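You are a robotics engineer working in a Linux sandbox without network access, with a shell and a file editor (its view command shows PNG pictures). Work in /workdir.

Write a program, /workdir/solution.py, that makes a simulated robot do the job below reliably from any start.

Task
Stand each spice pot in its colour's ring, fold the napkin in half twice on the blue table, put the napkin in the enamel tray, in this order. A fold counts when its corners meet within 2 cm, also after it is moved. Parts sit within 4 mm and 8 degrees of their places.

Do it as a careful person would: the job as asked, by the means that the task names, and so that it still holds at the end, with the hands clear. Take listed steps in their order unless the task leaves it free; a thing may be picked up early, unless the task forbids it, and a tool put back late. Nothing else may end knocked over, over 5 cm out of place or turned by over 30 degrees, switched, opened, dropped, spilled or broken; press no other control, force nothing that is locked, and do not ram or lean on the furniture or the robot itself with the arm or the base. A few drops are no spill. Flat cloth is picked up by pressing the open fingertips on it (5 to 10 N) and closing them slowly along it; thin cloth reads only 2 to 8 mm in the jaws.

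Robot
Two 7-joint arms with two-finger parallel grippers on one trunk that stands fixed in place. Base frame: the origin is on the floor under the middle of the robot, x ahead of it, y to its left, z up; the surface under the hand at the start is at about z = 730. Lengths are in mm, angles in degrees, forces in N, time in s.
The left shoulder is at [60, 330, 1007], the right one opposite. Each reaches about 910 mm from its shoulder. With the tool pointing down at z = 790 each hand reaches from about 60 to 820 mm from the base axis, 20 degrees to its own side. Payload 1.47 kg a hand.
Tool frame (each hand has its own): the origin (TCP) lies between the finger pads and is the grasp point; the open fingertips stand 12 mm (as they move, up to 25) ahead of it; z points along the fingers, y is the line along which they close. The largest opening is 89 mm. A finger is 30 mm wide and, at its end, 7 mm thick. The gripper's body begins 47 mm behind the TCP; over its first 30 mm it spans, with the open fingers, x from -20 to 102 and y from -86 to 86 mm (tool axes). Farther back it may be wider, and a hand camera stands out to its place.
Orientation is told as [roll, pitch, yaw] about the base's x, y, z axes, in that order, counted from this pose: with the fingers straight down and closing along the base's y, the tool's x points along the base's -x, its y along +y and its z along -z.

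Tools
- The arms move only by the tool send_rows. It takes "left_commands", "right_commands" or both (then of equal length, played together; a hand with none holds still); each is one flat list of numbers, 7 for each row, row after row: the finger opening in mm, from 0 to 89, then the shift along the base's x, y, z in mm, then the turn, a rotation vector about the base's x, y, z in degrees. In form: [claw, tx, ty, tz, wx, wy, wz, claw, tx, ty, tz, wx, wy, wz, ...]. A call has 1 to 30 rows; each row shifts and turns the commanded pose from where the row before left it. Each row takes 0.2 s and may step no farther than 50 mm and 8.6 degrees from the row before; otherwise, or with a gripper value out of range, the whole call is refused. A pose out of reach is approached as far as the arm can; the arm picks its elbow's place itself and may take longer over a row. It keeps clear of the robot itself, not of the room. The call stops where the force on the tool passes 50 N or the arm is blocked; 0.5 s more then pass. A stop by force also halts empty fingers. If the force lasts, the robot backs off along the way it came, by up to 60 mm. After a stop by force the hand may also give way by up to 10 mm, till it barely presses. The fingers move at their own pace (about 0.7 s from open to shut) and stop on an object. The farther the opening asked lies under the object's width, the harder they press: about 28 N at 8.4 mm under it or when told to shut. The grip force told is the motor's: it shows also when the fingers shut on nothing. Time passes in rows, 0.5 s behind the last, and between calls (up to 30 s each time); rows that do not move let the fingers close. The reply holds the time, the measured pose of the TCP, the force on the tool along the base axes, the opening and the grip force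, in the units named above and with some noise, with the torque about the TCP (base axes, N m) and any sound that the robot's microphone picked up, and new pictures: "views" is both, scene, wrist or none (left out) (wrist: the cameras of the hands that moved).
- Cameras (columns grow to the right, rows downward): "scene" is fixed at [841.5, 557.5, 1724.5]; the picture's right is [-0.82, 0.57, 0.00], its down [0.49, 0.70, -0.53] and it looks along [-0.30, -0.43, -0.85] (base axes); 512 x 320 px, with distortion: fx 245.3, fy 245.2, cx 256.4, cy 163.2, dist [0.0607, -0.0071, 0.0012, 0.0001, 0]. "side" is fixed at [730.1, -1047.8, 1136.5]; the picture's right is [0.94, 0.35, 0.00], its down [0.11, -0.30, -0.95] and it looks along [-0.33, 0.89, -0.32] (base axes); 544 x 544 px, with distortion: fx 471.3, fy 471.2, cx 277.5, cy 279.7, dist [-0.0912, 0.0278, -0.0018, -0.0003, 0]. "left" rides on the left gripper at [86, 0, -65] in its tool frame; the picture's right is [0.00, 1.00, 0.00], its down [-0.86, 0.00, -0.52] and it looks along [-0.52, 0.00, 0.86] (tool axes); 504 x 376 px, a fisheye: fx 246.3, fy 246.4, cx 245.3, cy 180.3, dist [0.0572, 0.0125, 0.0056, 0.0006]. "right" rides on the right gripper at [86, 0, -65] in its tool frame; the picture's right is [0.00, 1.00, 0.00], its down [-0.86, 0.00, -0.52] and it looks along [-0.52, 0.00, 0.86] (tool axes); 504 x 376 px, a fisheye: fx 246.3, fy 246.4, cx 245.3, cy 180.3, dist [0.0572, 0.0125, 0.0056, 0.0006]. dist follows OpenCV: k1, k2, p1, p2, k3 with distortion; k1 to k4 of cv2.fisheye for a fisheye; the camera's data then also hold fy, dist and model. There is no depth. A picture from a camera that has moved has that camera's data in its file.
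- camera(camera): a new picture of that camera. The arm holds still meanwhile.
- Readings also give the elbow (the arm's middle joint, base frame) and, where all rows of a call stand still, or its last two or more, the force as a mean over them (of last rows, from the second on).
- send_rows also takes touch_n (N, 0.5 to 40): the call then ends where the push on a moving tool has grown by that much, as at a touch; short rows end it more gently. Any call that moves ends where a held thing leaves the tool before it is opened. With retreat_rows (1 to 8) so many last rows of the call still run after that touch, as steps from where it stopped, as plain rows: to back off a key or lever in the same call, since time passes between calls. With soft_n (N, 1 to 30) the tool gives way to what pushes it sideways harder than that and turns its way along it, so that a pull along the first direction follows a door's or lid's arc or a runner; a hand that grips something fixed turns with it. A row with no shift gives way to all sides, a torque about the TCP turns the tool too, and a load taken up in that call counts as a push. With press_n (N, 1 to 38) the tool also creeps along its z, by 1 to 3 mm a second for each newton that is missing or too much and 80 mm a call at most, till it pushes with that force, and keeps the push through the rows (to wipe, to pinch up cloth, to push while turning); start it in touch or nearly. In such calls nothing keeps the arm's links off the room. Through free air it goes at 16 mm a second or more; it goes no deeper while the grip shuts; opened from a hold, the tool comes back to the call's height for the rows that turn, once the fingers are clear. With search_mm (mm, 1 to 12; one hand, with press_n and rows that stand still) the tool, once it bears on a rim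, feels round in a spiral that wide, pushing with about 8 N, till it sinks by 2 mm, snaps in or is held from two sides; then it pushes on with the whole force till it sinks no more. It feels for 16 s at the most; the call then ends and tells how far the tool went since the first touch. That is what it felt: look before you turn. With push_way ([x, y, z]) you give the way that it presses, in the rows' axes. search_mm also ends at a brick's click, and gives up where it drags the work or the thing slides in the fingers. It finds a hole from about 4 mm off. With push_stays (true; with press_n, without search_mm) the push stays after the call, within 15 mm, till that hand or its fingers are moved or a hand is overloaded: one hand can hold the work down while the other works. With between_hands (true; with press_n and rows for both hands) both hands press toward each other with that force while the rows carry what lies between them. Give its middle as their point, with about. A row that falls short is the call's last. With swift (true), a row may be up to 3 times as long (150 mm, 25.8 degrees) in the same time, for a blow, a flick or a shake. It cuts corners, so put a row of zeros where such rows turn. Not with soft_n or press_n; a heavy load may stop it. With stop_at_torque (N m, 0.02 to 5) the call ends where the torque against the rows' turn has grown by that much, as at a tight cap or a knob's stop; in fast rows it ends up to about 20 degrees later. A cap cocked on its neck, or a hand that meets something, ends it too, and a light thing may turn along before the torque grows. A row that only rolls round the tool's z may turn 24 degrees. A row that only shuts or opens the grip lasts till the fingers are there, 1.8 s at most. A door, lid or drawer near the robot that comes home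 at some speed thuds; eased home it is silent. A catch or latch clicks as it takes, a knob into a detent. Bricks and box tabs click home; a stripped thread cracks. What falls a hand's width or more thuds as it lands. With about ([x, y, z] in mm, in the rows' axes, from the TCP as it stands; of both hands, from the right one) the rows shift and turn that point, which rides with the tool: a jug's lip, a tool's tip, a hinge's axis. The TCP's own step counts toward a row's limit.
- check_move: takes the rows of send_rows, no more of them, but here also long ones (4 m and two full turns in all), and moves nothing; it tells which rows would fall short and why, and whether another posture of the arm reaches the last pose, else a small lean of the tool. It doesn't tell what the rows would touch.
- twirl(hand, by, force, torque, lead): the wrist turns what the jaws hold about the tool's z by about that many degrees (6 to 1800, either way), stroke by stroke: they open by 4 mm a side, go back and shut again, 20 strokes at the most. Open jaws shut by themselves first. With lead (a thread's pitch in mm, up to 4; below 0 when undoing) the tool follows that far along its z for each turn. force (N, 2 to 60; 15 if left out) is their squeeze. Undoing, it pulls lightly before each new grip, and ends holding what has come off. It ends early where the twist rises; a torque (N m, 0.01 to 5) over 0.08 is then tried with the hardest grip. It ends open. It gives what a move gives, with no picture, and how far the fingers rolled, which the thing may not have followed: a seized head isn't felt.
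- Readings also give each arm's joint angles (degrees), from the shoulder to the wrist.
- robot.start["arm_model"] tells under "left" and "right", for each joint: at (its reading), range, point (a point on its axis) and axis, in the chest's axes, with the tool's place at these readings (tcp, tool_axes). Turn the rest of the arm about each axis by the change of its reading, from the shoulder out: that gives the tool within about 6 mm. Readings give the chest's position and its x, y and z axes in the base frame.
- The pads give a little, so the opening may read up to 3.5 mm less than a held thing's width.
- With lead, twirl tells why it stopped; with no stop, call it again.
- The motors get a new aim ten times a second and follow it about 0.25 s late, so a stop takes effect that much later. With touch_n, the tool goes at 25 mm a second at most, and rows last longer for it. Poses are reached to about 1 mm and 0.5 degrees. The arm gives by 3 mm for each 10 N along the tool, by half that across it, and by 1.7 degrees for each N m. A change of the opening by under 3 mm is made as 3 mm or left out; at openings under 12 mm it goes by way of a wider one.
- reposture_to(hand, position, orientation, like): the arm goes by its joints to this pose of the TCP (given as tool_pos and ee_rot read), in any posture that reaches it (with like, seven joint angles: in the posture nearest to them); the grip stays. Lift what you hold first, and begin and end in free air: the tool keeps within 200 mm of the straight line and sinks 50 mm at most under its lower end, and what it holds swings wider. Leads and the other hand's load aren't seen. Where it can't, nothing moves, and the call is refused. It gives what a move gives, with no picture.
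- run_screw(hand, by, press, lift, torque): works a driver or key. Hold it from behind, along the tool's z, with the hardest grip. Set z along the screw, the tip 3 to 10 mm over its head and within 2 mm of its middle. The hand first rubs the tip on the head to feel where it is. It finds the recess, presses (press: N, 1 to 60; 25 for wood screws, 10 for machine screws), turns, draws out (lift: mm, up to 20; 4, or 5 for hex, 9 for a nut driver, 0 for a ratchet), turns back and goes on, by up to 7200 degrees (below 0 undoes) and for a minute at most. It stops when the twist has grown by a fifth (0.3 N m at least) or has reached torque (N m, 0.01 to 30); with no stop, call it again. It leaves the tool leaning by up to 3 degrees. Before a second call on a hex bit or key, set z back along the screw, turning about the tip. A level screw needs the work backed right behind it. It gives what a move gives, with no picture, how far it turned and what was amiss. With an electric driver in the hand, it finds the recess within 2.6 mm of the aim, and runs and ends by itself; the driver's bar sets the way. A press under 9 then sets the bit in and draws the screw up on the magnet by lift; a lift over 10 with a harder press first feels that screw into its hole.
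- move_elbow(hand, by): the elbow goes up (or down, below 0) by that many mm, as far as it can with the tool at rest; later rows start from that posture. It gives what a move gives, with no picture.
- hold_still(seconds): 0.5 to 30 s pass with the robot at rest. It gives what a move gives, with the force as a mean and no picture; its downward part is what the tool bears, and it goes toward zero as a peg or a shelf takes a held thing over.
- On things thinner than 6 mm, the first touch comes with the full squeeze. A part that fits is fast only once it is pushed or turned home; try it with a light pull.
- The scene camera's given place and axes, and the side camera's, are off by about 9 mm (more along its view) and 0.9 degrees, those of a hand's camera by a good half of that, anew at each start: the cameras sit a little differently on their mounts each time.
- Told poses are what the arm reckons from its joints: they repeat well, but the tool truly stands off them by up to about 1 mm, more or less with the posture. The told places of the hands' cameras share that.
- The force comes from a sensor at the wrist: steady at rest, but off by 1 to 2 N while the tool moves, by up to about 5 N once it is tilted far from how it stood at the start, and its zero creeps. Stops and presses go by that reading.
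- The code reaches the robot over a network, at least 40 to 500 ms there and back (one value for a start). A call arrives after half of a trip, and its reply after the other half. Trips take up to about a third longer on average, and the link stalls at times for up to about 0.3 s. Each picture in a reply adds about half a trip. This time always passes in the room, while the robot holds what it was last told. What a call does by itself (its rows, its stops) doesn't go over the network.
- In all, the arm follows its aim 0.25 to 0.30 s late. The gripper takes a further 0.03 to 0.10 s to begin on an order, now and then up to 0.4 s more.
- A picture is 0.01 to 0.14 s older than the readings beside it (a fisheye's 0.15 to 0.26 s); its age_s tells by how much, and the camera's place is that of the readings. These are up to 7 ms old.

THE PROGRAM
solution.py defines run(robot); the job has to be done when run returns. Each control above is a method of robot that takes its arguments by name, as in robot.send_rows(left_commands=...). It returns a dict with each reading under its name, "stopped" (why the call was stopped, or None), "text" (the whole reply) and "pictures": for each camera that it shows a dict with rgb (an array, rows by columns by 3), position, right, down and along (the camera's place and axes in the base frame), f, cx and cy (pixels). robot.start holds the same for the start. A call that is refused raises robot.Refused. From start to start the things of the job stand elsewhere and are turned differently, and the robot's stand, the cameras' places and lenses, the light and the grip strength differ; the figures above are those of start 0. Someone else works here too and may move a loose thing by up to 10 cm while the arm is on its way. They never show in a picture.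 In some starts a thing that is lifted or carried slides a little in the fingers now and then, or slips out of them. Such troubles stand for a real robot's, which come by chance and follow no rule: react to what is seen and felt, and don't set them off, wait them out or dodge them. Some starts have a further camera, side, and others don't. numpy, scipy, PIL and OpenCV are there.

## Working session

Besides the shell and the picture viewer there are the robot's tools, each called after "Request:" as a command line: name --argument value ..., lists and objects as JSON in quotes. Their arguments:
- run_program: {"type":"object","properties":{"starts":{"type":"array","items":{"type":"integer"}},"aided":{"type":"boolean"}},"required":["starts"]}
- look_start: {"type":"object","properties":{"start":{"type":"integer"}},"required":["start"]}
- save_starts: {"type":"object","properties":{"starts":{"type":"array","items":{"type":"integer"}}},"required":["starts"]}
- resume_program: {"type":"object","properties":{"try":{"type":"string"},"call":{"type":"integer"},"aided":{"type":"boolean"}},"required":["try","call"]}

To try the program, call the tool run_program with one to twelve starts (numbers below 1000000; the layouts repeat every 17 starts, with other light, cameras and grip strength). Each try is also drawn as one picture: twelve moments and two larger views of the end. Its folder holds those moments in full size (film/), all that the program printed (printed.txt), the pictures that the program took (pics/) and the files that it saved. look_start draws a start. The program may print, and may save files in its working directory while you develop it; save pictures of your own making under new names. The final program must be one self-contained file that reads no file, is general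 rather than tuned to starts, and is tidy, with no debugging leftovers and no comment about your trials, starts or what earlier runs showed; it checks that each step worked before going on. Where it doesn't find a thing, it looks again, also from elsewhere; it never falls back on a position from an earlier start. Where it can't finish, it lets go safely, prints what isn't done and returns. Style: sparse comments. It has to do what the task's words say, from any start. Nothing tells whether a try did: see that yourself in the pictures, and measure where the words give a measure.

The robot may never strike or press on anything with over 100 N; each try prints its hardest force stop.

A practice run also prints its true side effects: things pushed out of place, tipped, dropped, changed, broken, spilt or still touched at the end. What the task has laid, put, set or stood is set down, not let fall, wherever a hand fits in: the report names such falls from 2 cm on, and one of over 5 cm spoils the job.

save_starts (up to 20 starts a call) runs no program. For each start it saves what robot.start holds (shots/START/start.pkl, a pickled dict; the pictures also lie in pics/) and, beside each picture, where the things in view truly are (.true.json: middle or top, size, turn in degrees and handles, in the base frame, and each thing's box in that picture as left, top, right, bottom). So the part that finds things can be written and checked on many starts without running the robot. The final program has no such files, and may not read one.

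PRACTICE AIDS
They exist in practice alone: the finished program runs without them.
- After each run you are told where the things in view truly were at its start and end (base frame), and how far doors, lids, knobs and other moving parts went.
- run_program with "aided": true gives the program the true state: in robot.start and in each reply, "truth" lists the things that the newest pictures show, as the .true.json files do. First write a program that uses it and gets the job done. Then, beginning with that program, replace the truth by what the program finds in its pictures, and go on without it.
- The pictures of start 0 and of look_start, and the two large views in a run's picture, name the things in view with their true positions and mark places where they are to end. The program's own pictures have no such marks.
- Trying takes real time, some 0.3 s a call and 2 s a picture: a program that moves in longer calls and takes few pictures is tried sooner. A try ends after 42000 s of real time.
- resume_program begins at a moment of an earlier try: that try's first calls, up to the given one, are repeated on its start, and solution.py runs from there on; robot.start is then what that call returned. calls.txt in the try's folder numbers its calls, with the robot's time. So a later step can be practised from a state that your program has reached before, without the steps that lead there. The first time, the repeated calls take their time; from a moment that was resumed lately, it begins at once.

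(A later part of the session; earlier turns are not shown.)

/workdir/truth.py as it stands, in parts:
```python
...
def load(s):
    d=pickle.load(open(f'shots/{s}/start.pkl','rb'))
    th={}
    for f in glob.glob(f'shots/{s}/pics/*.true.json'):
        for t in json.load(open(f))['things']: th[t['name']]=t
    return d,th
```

```bash
cd /workdir; cat m4_spices.py; cat exp1.py; cat last.sh oo.sh pl.sh; cat ds.py; cat t11.py; cat t12.py; cat t15.py; cat t16.py; cat wr.py
```

```text
GRIP = POT_HEIGHT - 10
SURVEY = [(430, -250), (700, -250), (700, -580), (400, -580), (430, 50), (700, 50)]


class Spices:
    """The right hand stands the pots in their rings."""

    def __init__(self, rig, eyes):
        self.rig, self.eyes = rig, eyes
        self.stand, self.colours, self.filled, self.spots = None, None, set(), {}

    def sight_stand(self):
        for spot in SURVEY:
            view = self.eyes.look("right", at(spot, TABLE), 360)
            found = view and empty_stand(view)
            if found:
                self.stand, self.colours = found
                return
        raise Trouble("the spice stand was not found")

    def views_of_stand(self, hand, looks):
        views = filter(None, (self.eyes.look(hand, at(self.stand, RING_TOP), *look) for look in looks))
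        return [(view, found[0]) for view in views if (found := empty_stand(view))]

    def calibrate(self):
        """Finds the stand, and from several views of it how the cameras truly sit on the hands."""
        rig, eyes = self.rig, self.eyes
        for _ in range(3):
            rig.rest("left")
            self.sight_stand()
            seen = self.views_of_stand("right", [(300, -50, 28), (190, -125, 17), (190, -35, 17), (190, 55, 17),
                                                 (210, 135, 17), (300, 40, 5)])
            if len(seen) < 3:
                continue
            eyes.mount["right"], self.stand, misfit = calibrate(*zip(*seen))
            print("   ## cal", len(seen), eyes.mount["right"], self.stand, misfit)
            rig.rest("right")
            seen = self.views_of_stand("left", [(330, 0, 5), (260, 0, 25), (330, -70, 19), (330, 70, 19)])
            if misfit < 0.8 and seen:
                eyes.mount["left"], _, misfit = calibrate(*zip(*seen), fixed=self.stand)
                print("   ## cal", len(seen), eyes.mount["left"], misfit)
                if misfit < 1.5:
                    return rig.rest("left")
        raise Trouble("the cameras could not be checked against the spice stand")

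    def track_stand(self, view, colour=None):
        """Notes the stand's pose; tells whether the view shows it."""
        pose = view and find_stand(view, self.colours, self.filled)
        if pose is not None:
            weights = [(c not in self.filled) * (1 + (c == colour)) for c in self.colours]
            self.stand = settle_stand(view, pose, np.array(weights))
        print("   ## stand", self.stand, pose)
        return pose is not None

    def seek_stand(self):
        need(any(self.track_stand(self.eyes.look("right", at(spot, TABLE), 330)) for spot in [self.stand, *SURVEY]),
             "the spice stand was not found again")

    def ring(self, colour):
        return rings_at(self.stand)[self.colours.index(colour)]

    def loose(self, spot):
        return norm(spot - self.stand[:2]) > STAND + 8 and self.eyes.room(spot, small=90) > 0

    def survey(self):
        """Views of the whole of the right hand's part of the table."""
        views = list(filter(None, (self.eyes.look("right", at(spot, TABLE), 360) for spot in SURVEY)))
        for view in views:
            self.eyes.chart(view)
        return views

    def approach(self, colour):
        """The heading and lean of the hand that leave its fingers most room round this pot."""
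        spot, out = self.spots[colour], self.rig.bearing("right", self.spots[colour])
        choices = []
        for twist in range(-90, 91, 15):
            fingers = spot + np.array([[x, y] for x in (-15, 0, 15) for y in (-36, -25, 25, 36)]) @ [way(out + twist), way(out + twist + 90)]
            room = min(self.room(fingers, colour), 18)
            choices += [(abs(twist) / 30 + abs(lean) / 3 - room, out + twist, lean) for lean in (0, 10, 20, 30, 40)]
        for _, angle, lean in sorted(choices):
            if self.rig.flies("right", at(spot, TABLE + GRIP), facing(angle, lean)):
                return angle, lean
        raise Trouble(f"the {colour} pot is out of reach")

    def room(self, places, colour):
        """How far these places are from the other pots and from all large things."""
        others = [np.linalg.norm(places - spot, axis=-1).min() - POT_RADIUS for c, spot in self.spots.items() if c != colour]
        return min([self.eyes.room(places, small=70).min(), *others])

    def holds(self):
        return 25 < self.rig.gap("right") < 33

    def let_go(self, opening=40):
        self.rig.grip(["right"], opening)
        self.rig.rise(["right"], HIGH)
        self.rig.grip(["right"], OPEN)

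    def lift(self, colour):
        self.rig.grip(["right"], 20)
        need(self.holds() and self.rig.rise(["right"], HIGH) and self.holds(), f"the {colour} pot is not in the fingers")

    def take(self, colour):
        """Picks the upright pot up; gives the hand's lean."""
        rig = self.rig
        for _ in range(4):
            angle, lean = self.approach(colour)
            guess, axes = self.spots[colour], facing(angle, lean)
            need(rig.fly("right", at(guess - 30 * way(angle), TABLE + 130), axes), f"the hand could not get over the {colour} pot")
            view = self.eyes.view("right")
            score, centre = find_pot(view, colour, self.loose)
            print("   ## pot", colour, round(score, 2), centre, round(find_pot(view, colour, self.loose, lying=True)[0], 2), angle, lean)
            need(score > max(0.45, find_pot(view, colour, self.loose, lying=True)[0]), f"the {colour} pot does not stand there")
            self.spots[colour] = spot = settle_pot(view, centre, UP)[:2]
            if norm(spot - guess) > 12:
                continue
            rig.move({"right": [(at(spot, TABLE + z), axes, 48) for z in (115, 90)]})
            if rig.go("right", at(spot, TABLE + GRIP), touch_n=4):
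                score, centre = match_pot(self.eyes.view("right"), colour, at(spot, TABLE + POT_HEIGHT / 2), UP, 10)
                print("   ## between", round(score, 2), round(norm(centre[:2] - spot), 1))
                if score > 0.12 and norm(centre[:2] - spot) < 5.5:
                    self.lift(colour)
                    return lean
            self.let_go(48)
        raise Trouble(f"the {colour} pot could not be picked up")

    def carry(self, place, angle, lean):
        """Takes the held pot over `place`, the wrist turning through its middle."""
        rig, here = self.rig, self.rig.place("right")
        middle = (here[:2] + place[:2]) / 2
        twists = [wrap(a - rig.bearing("right", p)) for a, p in ((heading(rig.axes("right")[:, 0]), here), (angle, place))]
        moved = rig.move({"right": [(at(middle, HIGH), facing(rig.bearing("right", middle) + np.mean(twists), lean)),
                                    (at(place, HIGH), facing(angle, lean))]}, step=30)
        need(moved and self.holds(), "a pot was lost on its way")

    def lower(self, place):
        """Lowers the held pot till it bears; tells how far above `place` the hand then is."""
        rig = self.rig
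        rig.go("right", place + 80 * UP, step=25)
        rig.go("right", place - 7 * UP, touch_n=3)
        need(self.holds(), "a pot slipped from the fingers")
        return rig.place("right")[2] - place[2]

    def seated(self, colour, view):
        score, off = match_cap(view, colour, self.ring(colour), SEAT, 12)
        print("   ## seated", round(score, 2), round(off, 1))
        return score > 0.5 and off < 5.5

    def put(self, colour, lean):
        rig = self.rig
        for _ in range(4):
            ring, out = self.ring(colour), rig.bearing("right", self.stand)
            angle = out + wrap(heading(ring - self.stand[:2]) + 90 - out, 180) * (colour != self.colours[0])
            self.carry(ring - (55 - lean) * way(angle), angle, lean)
            if not self.track_stand(self.eyes.view("right"), colour):
                self.seek_stand()
            elif norm(self.ring(colour) - ring) < 10:
                early = self.lower(at(self.ring(colour), SEAT + GRIP))
                print("   ## depth", early)
                if early > 4:
                    self.wiggle()
                    print("   ## wiggled", rig.place("right")[2] - SEAT - GRIP)
                if early > -5:
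                    self.let_go()
                    need(self.seated(colour, self.eyes.view("right")), f"the {colour} pot does not stand in its ring")
                    return
                rig.rise(["right"], HIGH)
        raise Trouble(f"the {colour} pot did not go into its ring")

    def wiggle(self):
        """The pot bears early: on the rim, or on the floor because it has slid in the fingers. This seats it either way."""
        loop = np.vstack([[0, 0], 1.8 * circle(8), [1.8, 0], [0, 0]])
        rows = [[20, *step, 0, 0, 0, 0] for step in np.diff(loop, axis=0)]
        self.rig.rows({"right": rows + [[20, *STILL]] * 8}, press_n=6, push_way=[0, 0, -1])

    def hints(self, colour):
        """Places where a strayed pot may be, the likeliest first."""
        if colour in self.spots:
            yield self.spots.pop(colour)
        fits = [find_pot(view, colour, self.loose, lying) for view in self.survey() for lying in (False, True)]
        score, centre = max(fits, key=lambda fit: fit[0])
        print("   ## hint", round(score, 2), centre)
        if score > 0.3:
            yield centre[:2]
        self.seek_stand()
        yield self.stand[:2]

    def locate(self, colour):
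        """The middle and axis of a pot that may lie anyhow."""
        for hint in self.hints(colour):
            views = list(filter(None, (self.eyes.look("right", at(hint, TABLE + 20), 220, twist, 26) for twist in (-70, 70))))
            spots = [s for view in views[:1] for s in pot_spots(view, colour, TABLE + 35) if norm(s - hint) < 110]
            fits = [fit_pot(views, colour, spot) for spot in spots[:4]]
            score, centre, axis = max(fits, key=lambda fit: fit[0], default=(0, None, None))
            print("   ## located", colour, round(score, 2), centre, np.round(axis, 2).tolist() if spots else None, len(views))
            if score > 0.5:
                return centre, axis
        raise Trouble(f"the {colour} pot was not found")

    def elbow_room(self, spot, angle, colour):
        """The room for standing up a pot that lies here along `angle`; none where the wrist could not do it."""
        out = spot - self.rig.arm["right"].shoulder[:2]
        if not 340 < norm(out) < 580 or abs(wrap(angle - heading(out) - 90, 180)) > 22:
            return 0
        return min(self.room(spot + np.arange(-100, 101, 25)[:, None] * way(angle), colour), 100)

    def bench(self, colour):
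        """A free place and heading for a pot to lie."""
        shoulder = self.rig.arm["right"].shoulder[:2]
        choices = [(shoulder + radius * way(out), out + 90 + twist) for radius in (470, 420, 520, 380, 550)
                   for out in range(-40, 76, 5) for twist in (0, -12, 12)]
        return max(choices, key=lambda choice: self.elbow_room(*choice, colour))

    def shift(self, colour, centre, axis):
        """Takes a pot as it lies and sets it down at a free place: upright if it nearly is, else flat."""
        rig, rise = self.rig, np.degrees(np.arcsin(axis[2]))
        hold = centre + axis * 18 * axis[2]
        choices = sorted((abs(roll) + lean, sign, lean, roll) for sign in (1, -1) for lean in (0, 10, 20, 30, 40)
                         for roll in (0, 10, -10, 20, -20))
        for _, sign, lean, roll in choices:
            axes, last = turn(roll * axis) @ facing(heading(sign * axis), lean), lean + sign * (90 * (rise > 50) - rise)
            place = hold - axes[:, 2] * (13 + abs(roll) / 3 + lean / 6) * norm(axis[:2])
            if -12 < last < 55 and rig.flies("right", place, axes):
                break
        else:
            raise Trouble(f"the {colour} pot lies out of reach")
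        need(rig.fly("right", place + 85 * UP, axes), f"the hand could not get over the {colour} pot")
        rig.go("right", place + 60 * UP, opening=44)
        if not rig.go("right", place, touch_n=4):
            need(rig.place("right")[2] < place[2] + 7, f"the fingers did not get round the {colour} pot")
            rig.go("right", rig.place("right") + 2 * UP)
        offset = (centre - rig.place("right")) @ axes
        self.lift(colour)
        spot, angle = self.bench(colour)
        twist = wrap(heading(sign * axis) - rig.bearing("right", centre))
        angle = rig.bearing("right", spot) if rise > 50 else angle - 180 * (twist < 0)
        place = at(spot, TABLE + (POT_HEIGHT / 2 if rise > 50 else POT_RADIUS)) - facing(angle, last) @ offset
        self.carry(place, angle, last)
        self.lower(place)
        self.let_go()
        self.spots[colour] = spot

    def stand_up(self, colour, centre, axis):
        """Takes a lying pot by its cap end and rolls it upright."""
        rig, ends = self.rig, []
        for end in (at(unit(axis[:2]), 0), -at(unit(axis[:2]), 0)):
            need(rig.fly("right", at(centre + 45 * end, TABLE + 85), facing(heading(end))), f"the hand could not get over the {colour} pot")
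            view = self.eyes.view("right")
            score, seen = match_pot(view, colour, at(centre, TABLE + POT_RADIUS), end, 10)
            need(score > 0.3, f"the {colour} pot has rolled away")
            seen = settle_pot(view, seen, end)
            ends.append((holes(view, seen, end), heading(end), seen))
        print("   ## ends", ends)
        _, angle, _ = max(ends)
        hold = (ends[0][2] + ends[1][2])[:2] / 2 + 16 * way(angle)

        def pose(z, lean, opening=None):
            return at(hold, TABLE + z) - 17.5 * facing(angle, lean)[:, 2], facing(angle, lean), opening

        need(rig.fly("right", *pose(75, -20)[:2]) and rig.move({"right": [pose(55, -20, 46)]}), f"the hand could not get over the {colour} pot")
        rig.move({"right": [pose(POT_RADIUS, -20)]}, touch_n=4)
        rig.grip(["right"], 20)
        rolled = self.holds() and rig.move({"right": [pose(40, -20), pose(58, 10), pose(60, 40), pose(58, 70)]}, step=12)
        rig.move({"right": [(rig.place("right") - (21 if rolled else 3) * UP,)]}, touch_n=3)
        rig.grip(["right"], 50)
        rig.move({"right": [(rig.place("right") + 50 * UP,), (at(hold, HIGH), facing(angle, 30)), (at(hold, HIGH), facing(angle), OPEN)]}, step=25)
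        self.spots[colour] = hold

    def recover(self, colour):
        """Finds a strayed pot and leaves it upright on the table; tells whether it stands in its ring after all."""
        for _ in range(6):
            centre, axis = self.locate(colour)
            height = centre[2] - TABLE
            if axis[2] > 0.93 and norm(centre[:2] - self.ring(colour)) < 6 and height < 47:
                return True
            if axis[2] > 0.93 and self.loose(centre[:2]) and height < 35:
                self.spots[colour] = centre[:2]
                return False
            if axis[2] < 0.25 and height < 22 and self.elbow_room(centre[:2], heading(axis), colour) > 55:
                self.stand_up(colour, centre, axis)
            else:
                self.shift(colour, centre, axis)
        raise Trouble(f"the {colour} pot could not be stood up")

    def unload(self, colour):
        """Leaves the hand empty and high."""
        if self.holds():
            self.rig.rise(["right"], HIGH)
            self.rig.go("right", at(self.bench(colour)[0], HIGH), step=30)
            self.rig.go("right", at(self.rig.place("right"), TABLE + 20), touch_n=3)
        self.let_go(max(self.rig.claw["right"], 40))

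    def stand_pots(self):
        self.calibrate()
        views = self.survey()
        for colour in COLOURS:
            score, centre = max((find_pot(view, colour, self.loose) for view in views), key=lambda fit: fit[0])
            if score > 0.3:
                self.spots[colour] = centre[:2]
        todo, tries = sorted(COLOURS, key=lambda c: c != self.colours[0]), dict.fromkeys(COLOURS, 0)
        while todo:
            colour = todo.pop(0)
            print("   ## ---", colour)
            tries[colour] += 1
            try:
                if not ((tries[colour] > 1 or colour not in self.spots) and self.recover(colour)):
                    lean = self.take(colour)
                    del self.spots[colour]
                    self.put(colour, lean)
                self.filled.add(colour)
            except Trouble as trouble:
                print("   ## TROUBLE", trouble)
                self.unload(colour)
                if tries[colour] < 6:
                    todo.insert(0 if tries[colour] < 3 else len(todo), colour)
        need(len(self.filled) == len(COLOURS), "not in their rings: " + ", ".join(c for c in COLOURS if c not in self.filled))
import sys; sys.path.insert(0,'/workdir')
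from spy import *
def run(robot):
    S=Spy(robot); g=Rig(S); cl=Cloth(g); t=S.T['blue table']['top']; xn,cy=t[0]-430,t[1]; sy=S.T['spice stand']['centre'][1]
    near=max(250,xn+25); home=ttray(S); pick=Tray([xn+140,min(385,cy+515)],-180)
    yc=max(sy+77+45+170,min(35,cy+155)); print('   ## plan',xn,cy,near,yc,pick.centre)
    def see(tag,c): shot(g,c); return S.nap(tag)[:,:2]
    see('home',home.centre)
    mid=Tray([max((home.centre[0]+pick.centre[0])/2,xn+180),min((home.centre[1]+pick.centre[1])/2,cy+470)],(home.angle-180)/2-10)
    slide(g,home,[mid,pick]); C=see('pick',pick.centre); T=ttray(S); c=T.centre; u=way(T.angle); v=across(u)
    cl.pinch([c+77*u+max((C[1]-c)@v+14,-92)*v,c+77*u+min((C[2]-c)@v-14,92)*v],[-u,-u],42,735,lean=3,force=9)
    m=cl.middle(); w=cl.span(); y1=min(yc,c[1]-118-175); y1=max(y1,sy+77+200)
    cl.carry([(m,815,90)],w,45); cl.carry([(m+[20,-40],980,90),(m+[30,-140],1060,90)],w+50,45)
    end=np.array([near+315,y1]); w=cl.lay(end,1,300); cl.drop_edge(end,1,w); C=see('cycle1',[near+170,yc])
    if c[1]<yc+170+118+30:
        park=Tray([c[0],yc+170+118+35],-180); slide(g,T,[park]); C=see('parked',[near+170,yc]); T=ttray(S)
    for k,(i,j) in enumerate([(0,3),(1,2),(0,3)]):
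        a,b=(2*i-j)%4,(2*j-i)%4; n=across(unit(C[i]-C[j])); n=n*np.sign(n@(C[a]-C[i])); inn=[unit(unit(C[a]-C[i])+n),unit(unit(C[b]-C[j])+n)]
        sp=[p+across(m)*np.sign(across(m)@(q-p))*10+m*31 for p,q,m in((C[i],C[j],inn[0]),(C[j],C[i],inn[1]))]
        cl.pinch(sp,inn); d=-1 if n[0]>0 else 1; phi=heading(sp[0]-sp[1]); m=cl.middle(); w=cl.span()-10
        end=np.array([near+(53 if d<0 else 300),yc]); cl.carry([(m,780,phi),((m+end-[d*309,0])/2,930,(phi+90)/2)],w,45)
        w=cl.lay(end,d,294); cl.smooth_edge(end,d,w); C=see(f'cycle{k+2}',[near+170,yc])
        if S.T['napkin']['lies_open']>=.96 and min(norm(C[q]-C[q-1]) for q in range(4))>315: break
    e=unit(C[0]-C[3]); S.watch=True; cl.iron([C[1],C[2]],across(e),[e*((C[0]-C[1])@e+2),e*((C[3]-C[2])@e-2)],2); C=S.nap('ironed')[:,:2]
    cl.fold([C[1],C[2]],[C[0],C[3]],1); S.watch=False; C=see('fold1',[near+85,yc]); S.offs([(1,0),(2,3)],'fold1')
    def cs(tag): S.camera(camera='scene'); print('   ##',tag,np.array(S.T['napkin']['own_corners']).astype(int).tolist())
    h='left'
    for f,d in ((2,(0,12)),(5,(10,0)),(10,(-10,0)),(1,(0,-12))):
        C=np.array(S.T['napkin']['own_corners'])[:,:2]; s=C[1]+[24,-20]
        g.rise([h]); g.swing(h,*tips(s,840,-90)[:2]); g.move({h:[tips(s,z,-90,24) for z in (780,745)]})
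        g.rows({h:[[24,*STILL]]*10},press_n=f); cs(f'pressed {f}')
        g.rows({h:[[24,*(np.array(d)/6),0,0,0,0]]*6+[[24,*STILL]]},press_n=f); cs(f'moved {d}')
        g.rows({h:[[24,0,0,dz,0,0,0] for dz in (10,30,30)]}); cs('lifted')
    for f,off in ((3,45),(8,45)):
        C=np.array(S.T['napkin']['own_corners'])[:,:2]; s=C[1]+[off,-20]
        g.rise([h]); g.swing(h,*tips(s,840,-90)[:2]); g.move({h:[tips(s,z,-90,46) for z in (780,745)]})
        g.rows({h:[[46,*STILL]]*8},press_n=f)
        ws=[46,40,34,28,22,16]
        g.rows({h:[[b,0,0,reach_of_tips(b)-reach_of_tips(a),0,0,0] for a,b in zip(ws,ws[1:])]+[[0,*STILL]]*8},press_n=f); cs(f'pinched {f}')
        g.rows({h:[[0,0,0,10,0,0,0]]*5},views='wrist'); cs('lifted')
        g.rows({h:[[0,0,0,-10,0,0,0]]*5}); ws=[0,12,18,24,30,36,42,46]
        g.rows({h:[[b,0,0,reach_of_tips(b)-reach_of_tips(a),0,0,0] for a,b in zip(ws,ws[1:])]},press_n=8); g.rows({h:[[46,0,0,dz,0,0,0] for dz in (10,30,30)]}); cs('undone')
    shot(g,[335,120])
ls -d /workdir/runs/* | tail -1
n=$(./last.sh | sed 's/_start.*//'); for d in ${n}_start*; do echo "== ${d##*/}"; grep -E "${1:-NAP (hang|free)|span|gaps|>|REF|Error|##}" $d/log.txt | cut -c1-170; done
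n=${1:-$(./last.sh | sed 's/_start.*//')}; for d in ${n}_start*; do echo "== ${d##*/}"; grep -E "##|Error|heard|REFUSED" $d/log.txt | grep -vE "stand \[| cal " | sed 's/   ## //' | sed -E 's/np.float[0-9]+//g; s/([0-9]\.[0-9][0-9])[0-9]+/\1/g; s/between/b/; s/depth/d/; s/seated/s/; s/ +/ /g; s/pot [a-z]+ ([0-9.]+) \[[^]]*\] ([0-9.]+) [-0-9.]+ [0-9]+/p \1 \2/' | tr '\n' ' ' | sed -E "s/--- [a-z]+ p [0-9.]+ [0-9.]+ b [0-9.]+ [0-9.]+ d -?[0-4]\.[0-9]+ s [0-9.]+ [0-5]\.[0-9] /ok /g" | cut -c1-${2:-2500}; echo; done
from spy import *
import pickle
from mont import mont
def shots(pat='runs/076*'):
    for r in sorted(glob.glob(pat)):
        out=[]
        for f in sorted(glob.glob(r+'/shot*.pkl')):
            d=pickle.load(open(f,'rb'))
            for h,p in d['pics'].items():
                if h in HANDS: out.append((h,p,d['truth']))
        yield r.split('/')[-1],out
POTN=['salt','pepper','chilli','turmeric','coriander','cumin','ginger','cloves']
import re
def mounts(name):
    L=[np.array(m.split(),float) for m in re.findall(r'## cal \d+ \[([^\]]*)\]',open(f'runs/{name}/log.txt').read())]
    return {'right':L[-2],'left':L[-1]}
def pshots(pat):
    for r in sorted(glob.glob(pat)):
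        name=r.split('/')[-1]; M=mounts(name); log=open(r+'/log.txt').read().split('\n'); gaps={}; tcp={}; cur={'left':88.,'right':88.}; P={}
        for l in log:
            m=re.match(r'(\d+) ',l)
            if not m: continue
            for h,p,gp in re.findall(r'\|([lr]) \[([^\]]*)\].*?gap([\d.]+)',l): h={'l':'left','r':'right'}[h]; cur[h]=float(gp); P[h]=np.array(p.split(),float)
            gaps[int(m[1])]=dict(cur); tcp[int(m[1])]=dict(P)
        for f in sorted(glob.glob(r+'/shot*.pkl')):
            d=pickle.load(open(f,'rb'))
            for h,p in d['pics'].items():
                if h in HANDS: yield name,d['n'],h,(lambda p=p,h=h,n=d['n'],M=M,gaps=gaps:View(p,M[h],gaps[n][h])),gaps[d['n']][h],tcp[d['n']].get(h),d['truth']
CN=dict(zip(POTN,['white','black','red','yellow','green','blue','orange','purple']))
from ds import *
from cam import ortho
pat=sys.argv[1]; half=float(sys.argv[2]); px=int(sys.argv[3]); cols=int(sys.argv[4]); sel=[int(a) for a in sys.argv[5:]]
ims=[]
for name,out in shots(pat):
    for k,(h,p,T) in enumerate(out):
        if sel and k not in sel: continue
        C=np.array(T['napkin']['own_corners']); c=np.array(T['napkin']['centre'])
        im=ortho(p,c[0]-half,c[0]+half,c[1]-half,c[1]+half,731,2*half/px).copy()
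        for i,q in enumerate(C): 
            u=(int((c[1]+half-q[1])*px/2/half),int((c[0]+half-q[0])*px/2/half)); cv2.circle(im,u,2,(0,255,0),-1); cv2.putText(im,str(i),(u[0]+3,u[1]),0,0.4,(0,255,0),1)
        cv2.putText(im,f'{name} {k}',(5,15),0,0.5,(255,255,0),1); ims.append(im)
mont(ims,'v/m.png',cols)
from ds import *
from cam import ortho
ims=[]; half=240; px=300
for pat in sys.argv[1:]:
  for name,out in shots(pat):
    for k,(h,p,T) in enumerate(out):
        C=np.array(T['napkin']['own_corners']); c=np.array(T['napkin']['centre'])
        im=ortho(p,c[0]-half,c[0]+half,c[1]-half,c[1]+half,731,2*half/px).copy()
        for i,q in enumerate(C): 
            u=(int((c[1]+half-q[1])*px/2/half),int((c[0]+half-q[0])*px/2/half)); cv2.circle(im,u,2,(0,255,0),-1); cv2.putText(im,str(i),(u[0]+3,u[1]),0,0.4,(0,255,0),1)
        cv2.putText(im,f'{name} {k}',(5,15),0,0.5,(255,255,0),1); ims.append(im)
mont(ims,'v/m.png',6)
from ds import *
from cam import ortho
ims=[]; half=220; px=300
for pat in sys.argv[1:]:
  for name,out in shots(pat):
    for k,(h,p,T) in enumerate(out):
        C=np.array(T['napkin']['own_corners']); c=np.array(T['napkin']['centre'][:2]); tr=T['linen tray']; xn=T['blue table']['top'][0]-430; st=np.array(T['spice stand']['centre'][:2])
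        intray=norm(c-tr['top'][:2])<60
        v=View(p,np.zeros(6),88); t0=time.time()
        N=Napkin(v,c,260,lambda P:(P[...,0]>xn+6)&(np.linalg.norm(P-st,axis=-1)>85),736 if intray else 732,0.5 if intray else 0.28); K=N.corners()
        im=ortho(p,c[0]-half,c[0]+half,c[1]-half,c[1]+half,732,2*half/px).copy()
        U=lambda q:(int((c[1]+half-q[1])*px/2/half),int((c[0]+half-q[0])*px/2/half))
        for q in N.outline[::4]: cv2.circle(im,U(q),0,(255,255,0),-1)
        for q in K: cv2.circle(im,U(q),2,(0,255,0),-1)
        H=[N.hems(K[i],np.array([unit(K[a]-K[i]),unit(K[b]-K[i])])) for i,a,b in((0,1,3),(1,0,2),(2,3,1),(3,2,0))]
        cv2.putText(im,f'{name[4:]} {k} a{N.area:.2f}',(5,15),0,0.5,(255,255,0),1); ims.append(im)
        if not intray: print(name,k,f"a {N.area:.2f}/{T['napkin']['lies_open']}",[(round(a,2),b.round().astype(int).tolist()) for a,b in H].__repr__().replace('np.float64',''),(C[:,:2]-K[[np.linalg.norm(K-q[:2],axis=1).argmin() for q in C]]).round().astype(int).tolist())
print(time.time()-t0)
mont(ims,'v/m.png',6)
from ds import *
from cam import ortho
ims=[]; half=220; px=360
for pat,ks in (('runs/070_start0',(2,4,5,6)),('runs/070_start13',(2,3,6)),('runs/070_start7',(3,)),('runs/073*',(1,)),('runs/070_start12',(2,)),('runs/069_start9',(2,3)),('runs/070_start2',(2,)),('runs/070_start4',(3,5))):
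  for name,out in shots(pat):
    for k in ks:
        h,p,T=out[k]
        C=np.array(T['napkin']['own_corners']); c=np.array(T['napkin']['centre'][:2]); tr=T['linen tray']; xn=T['blue table']['top'][0]-430; st=np.array(T['spice stand']['centre'][:2])
        v=View(p,np.zeros(6),88); t0=time.time()
        N=Napkin(v,c,260,lambda P:(P[...,0]>xn+6)&(np.linalg.norm(P-st,axis=-1)>85)); K=N.corners()
        im=ortho(p,c[0]-half,c[0]+half,c[1]-half,c[1]+half,732,2*half/px).copy()
        U=lambda q:(int((c[1]+half-q[1])*px/2/half),int((c[0]+half-q[0])*px/2/half))
        for q,pt in N.points():
            cv2.circle(im,U(pt),2,(0,255,0),-1); cv2.putText(im,f'{q:.2f}',U(pt),0,0.45,(255,255,0),1)
            s,d=N.hold(pt,np.array([np.sign(N.middle[0]-pt[0]),0]))
            for sg in(-1,1): cv2.line(im,U(s+sg*26*d-15*across(d)),U(s+sg*26*d+15*across(d)),(0,0,0),3)
        cv2.putText(im,f'{name[4:]} {k} a{N.area:.2f} {N.flat()}',(5,15),0,0.5,(255,255,0),1); ims.append(im)
print(time.time()-t0)
mont(ims,'v/m.png',5)
import glob,sys,subprocess,cv2,numpy as np
from mont import mont
from PIL import Image
d=subprocess.check_output('./last.sh',shell=True).decode().strip()
n=int(sys.argv[1]); cols=int(sys.argv[2]) if len(sys.argv)>2 else 4
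fs=sorted(glob.glob(d+'/pics/*left.png')+glob.glob(d+'/pics/*right.png'),key=lambda f:(int(f.split('/')[-1].split('_')[0]),f))[-n:]
ims=[]
for f in fs:
    im=np.array(Image.open(f).convert('RGB'))[60:340,105:385].copy(); cv2.putText(im,f.split('/')[-1][:-4],(5,15),0,0.5,(255,255,0),1); ims.append(im)
mont(ims,'v/w.png',cols)
```

View /workdir/start0/pics/000_scene.png

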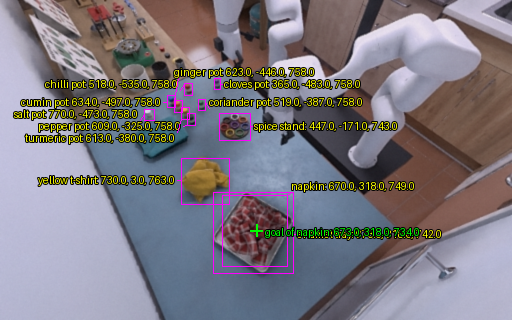

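```bash
cd /workdir; python3 - <<'E'
import json,glob
seen=set()
for d in sorted(glob.glob('shots/*'),key=lambda s:int(s.split('/')[1])):
    T={}
    for f in glob.glob(d+'/**/*.true.json',recursive=True):
        J=json.load(open(f))
        for t in (J if isinstance(J,list) else J.get('things',J.get('truth',[]))): T[t['name']]=t
    if not T: print(d,'none'); continue
    s=T.get('yellow t-shirt',{})
    print(d,T['blue table'].get('top'),T['blue table'].get('yaw'),s.get('centre'),s.get('size'),[k for k in T if 'pot' not in k and k not in('blue table','yellow t-shirt','napkin','linen tray','spice stand')])
E
ls runs | tail -30; ls runs/082_start4 | head -30; cat runs/082_start4/calls.txt | head -5
```

```text
shots/0 [640.0, -5.0, 730.0] -90.0 [730.0, 3.0, 763.0] None ['enamel tray']
shots/1 [640.0, -55.0, 730.0] -90.0 [730.0, -47.0, 763.0] None ['folded teal t-shirt', 'enamel tray']
shots/2 [640.0, -155.0, 730.0] -90.0 [730.0, -147.0, 763.0] None ['enamel tray', 'folded teal t-shirt']
shots/3 [640.0, 45.0, 730.0] -90.0 [730.0, 53.0, 763.0] None ['folded teal t-shirt', 'enamel tray']
shots/4 [640.0, -55.0, 730.0] -90.0 [730.0, -47.0, 763.0] None ['folded teal t-shirt', 'enamel tray']
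shots/5 [640.0, 45.0, 730.0] -90.0 None None ['folded teal t-shirt']
shots/6 [640.0, -55.0, 730.0] -90.0 None None ['enamel tray']
shots/7 [690.0, 45.0, 730.0] -90.0 None None []
shots/8 [640.0, -105.0, 730.0] -90.0 [730.0, -97.0, 763.0] None ['inner sleeve', 'enamel tray']
shots/9 [640.0, 45.0, 730.0] -90.0 [730.0, 53.0, 763.0] None ['enamel tray', 'folded teal t-shirt']
shots/10 [640.0, 45.0, 730.0] -90.0 [730.0, 53.0, 763.0] None ['enamel tray']
shots/11 [690.0, -55.0, 730.0] -90.0 None None ['inner sleeve', 'flame spreader', 'enamel tray']
shots/12 [740.0, 45.0, 730.0] -90.0 None None ['inner sleeve', 'flame spreader', 'filler cap', 'outer sleeve']
shots/13 [690.0, -5.0, 730.0] -90.0 [780.0, 3.0, 763.0] None ['enamel tray', 'inner sleeve', 'flame spreader']
shots/14 [690.0, -105.0, 730.0] -90.0 [780.0, -97.0, 763.0] None ['enamel tray', 'inner sleeve']
shots/15 [740.0, -55.0, 730.0] -90.0 [830.0, -47.0, 763.0] None ['enamel tray']
shots/16 [640.0, -55.0, 730.0] -90.0 [730.0, -47.0, 763.0] None ['enamel tray', 'folded teal t-shirt']
077_start13
078_start13
079_start200
079_start201
079_start202
079_start203
079_start204
079_start205
079_start206
079_start207
079_start208
079_start209
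079_start210
079_start211
080_start201
080_start203
080_start205
080_start207
081_start201
081_start203
081_start301
081_start302
081_start303
081_start304
081_start305
081_start306
082_start0
082_start4
083_start4
084_start4
calls.txt
film
film.png
log.txt
pics
printed.txt
shot001.pkl
shot002.pkl
shot003.pkl
shot004.pkl
shot005.pkl
shot006.pkl
solution.py
1 5.5 s reposture_to
2 6.8 s send_rows
3 12.8 s reposture_to
4 13.2 s camera
5 16.9 s reposture_to
```

```bash
cd /workdir; grep -E "NAP|offs|plan" runs/082_start4/log.txt runs/082_start0/log.txt runs/082_start7/log.txt | cut -c1-220; grep -h "offs" runs/07[0-5]*/log.txt | cut -c1-140 | tail -60
```

```text
runs/082_start4/log.txt:   ## plan 210.0 -55.0 250 112.0 [350. 385.]
runs/082_start4/log.txt:   NAP home #4 [[404, 459, 735], [394, 251, 735], [563, 262, 735], [578, 482, 735]] 0.39 786.0 d [208, 169, 220, 175, 253, 295]
runs/082_start4/log.txt:   NAP pick #14 [[464, 481, 735], [235, 498, 735], [235, 301, 735], [448, 274, 735]] 0.44 784.0 d [229, 197, 214, 207, 291, 309]
runs/082_start4/log.txt:   NAP cycle1 #34 [[342, 267, 732], [562, 212, 746], [567, -46, 731], [313, -61, 731]] 0.81 767.0 d [227, 258, 254, 329, 385, 369]
runs/082_start4/log.txt:   NAP parked #44 [[343, 273, 731], [562, 212, 746], [567, -46, 731], [313, -61, 731]] 0.81 767.0 d [227, 258, 254, 335, 389, 369]
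runs/082_start4/log.txt:   NAP cycle2 #64 [[246, 282, 731], [576, 265, 733], [582, -49, 744], [251, -57, 731]] 0.97 744.0 d [330, 314, 331, 339, 471, 457]
runs/082_start4/log.txt:   NAP cycle3 #84 [[274, 288, 731], [607, 275, 731], [602, -62, 734], [276, -49, 731]] 1.0 740.0 d [333, 337, 326, 337, 479, 463]
runs/082_start4/log.txt:   NAP ironed #91 [[271, 292, 731], [608, 289, 731], [607, -48, 734], [281, -47, 731]] 1.0 744.0 d [337, 337, 326, 339, 478, 468]
runs/082_start0/log.txt:   ## plan 210.0 -5.0 250 121.0 [350. 385.]
runs/082_start0/log.txt:   NAP home #4 [[560, 372, 735], [618, 172, 735], [775, 237, 735], [717, 450, 735]] 0.39 786.0 d [208, 169, 220, 175, 253, 295]
runs/082_start0/log.txt:   NAP pick #14 [[463, 480, 735], [234, 498, 735], [235, 298, 735], [448, 274, 735]] 0.45 784.0 d [229, 200, 214, 206, 291, 309]
   ## offs fold1 #88 [[0, -16, 11], [1, -6, 8]] max 345
   ## offs fold2 #112 [[-4, -8, 9], [-1, -7, 8], [2, -7, 7]] max 13
   ## offs docked #122 [[-4, -8, 9], [-1, -7, 8], [2, -7, 7]] max 13
   ## offs in #137 [[-4, 10, 4], [3, 8, 4], [-2, -1, 5]] max 11
   ## offs pressed #145 [[-4, 9, 4], [3, 8, 4], [-2, -1, 5]] max 11
   ## offs home #155 [[-6, -3, 4], [-8, 4, 4], [2, 2, 5]] max 10
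   ## offs fold1 #78 [[5, -13, 15], [-10, -1, 7]] max 338
   ## offs fold2 #102 [[-9, -15, 11], [-7, -22, 4], [-16, -8, 0]] max 23
   ## offs docked #112 [[-9, -15, 11], [-7, -22, 4], [-16, -8, 0]] max 23
   ## offs fold1 #118 [[61, -3, 5], [35, -16, 4]] max 343
   ## offs fold1 #78 [[-1, -7, 12], [-37, 6, 8]] max 334
   ## offs fold1 #88 [[7, -15, 20], [-45, 14, -1]] max 333
   ## offs fold2 #113 [[-37, 50, 23], [-29, -6, 0], [-51, 17, -1]] max 66
   ## offs docked #123 [[-37, 50, 23], [-29, -6, 0], [-51, 17, -1]] max 66
   ## offs fold1 #21 [[3, -10, 1], [-3, -6, 0]] max 339
   ## offs fold2 #49 [[-4, -15, 9], [5, -16, 8], [-6, -8, 0]] max 19
   ## offs fold1 #21 [[3, -8, 11], [-13, 1, 3]] max 338
   ## offs fold2 #48 [[-8, -20, 5], [-4, -22, 0], [-13, -1, 0]] max 23
   ## offs fold1 #21 [[-1, 2, 9], [-35, 16, 12]] max 337
   ## offs fold2 #48 [[77, 184, 7], [-20, 10, 18], [-34, 16, 13]] max 201grep: runs/082_start7/log.txt: No such file or directory
```

```bash
cd /workdir; python3 - <<'E'
import json,glob
for d in ('shots/0','shots/1','shots/13'):
    T={}
    for f in glob.glob(d+'/**/*.true.json',recursive=True):
        J=json.load(open(f))
        for t in (J if isinstance(J,list) else J.get('things',J.get('truth',[]))): T[t['name']]=t
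    for k in T:
        if 'tray' in k or 'napkin' in k: print(d,T[k])
E
```

```text
shots/0 {'name': 'napkin', 'centre': [670.0, 318.0, 749.0], 'corners': [[717.0, 450.0, 735.0], [543.0, 362.0, 744.0], [618.0, 172.0, 735.0], [789.0, 268.0, 735.0]], 'top_z': 786.0, 'own_corners': [[560.0, 372.0, 735.0], [618.0, 172.0, 735.0], [775.0, 237.0, 735.0], [717.0, 450.0, 735.0]], 'lies_open': 0.39, 'box': [272, 173, 399, 277]}
shots/0 {'name': 'linen tray', 'top': [673.0, 318.0, 734.0], 'size': [230.0, 230.0], 'yaw': -67.0}
shots/0 {'name': 'enamel tray', 'centre': [673.0, 318.0, 742.0], 'size': [236.0, 236.0, 24.0], 'yaw': -67.0, 'tilt': 0, 'foot_top_z': [730.0, 754.0], 'box': [267, 160, 409, 289]}
shots/1 {'name': 'napkin', 'centre': [481.0, 248.0, 749.0], 'corners': [[532.0, 378.0, 735.0], [356.0, 296.0, 744.0], [423.0, 103.0, 735.0], [598.0, 193.0, 735.0]], 'top_z': 786.0, 'own_corners': [[373.0, 306.0, 735.0], [423.0, 103.0, 735.0], [582.0, 163.0, 735.0], [532.0, 378.0, 735.0]], 'lies_open': 0.39, 'box': [260, 81, 390, 210]}
shots/1 {'name': 'linen tray', 'top': [484.0, 248.0, 734.0], 'size': [230.0, 230.0], 'yaw': -69.0}
shots/1 {'name': 'enamel tray', 'centre': [484.0, 248.0, 742.0], 'size': [236.0, 236.0, 24.0], 'yaw': -69.0, 'tilt': 0, 'foot_top_z': [730.0, 754.0], 'box': [257, 68, 400, 224]}
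shots/13 {'name': 'napkin', 'centre': [519.0, 296.0, 749.0], 'corners': [[610.0, 402.0, 735.0], [417.0, 383.0, 744.0], [416.0, 179.0, 735.0], [611.0, 205.0, 735.0]], 'top_z': 786.0, 'own_corners': [[436.0, 386.0, 735.0], [416.0, 179.0, 735.0], [586.0, 182.0, 735.0], [610.0, 402.0, 735.0]], 'lies_open': 0.39, 'box': [297, 77, 449, 223]}
shots/13 {'name': 'linen tray', 'top': [521.0, 295.0, 734.0], 'size': [230.0, 230.0], 'yaw': -88.0}
shots/13 {'name': 'enamel tray', 'centre': [521.0, 295.0, 742.0], 'size': [236.0, 236.0, 24.0], 'yaw': -88.0, 'tilt': 0, 'foot_top_z': [730.0, 754.0], 'box': [291, 70, 462, 232]}
```

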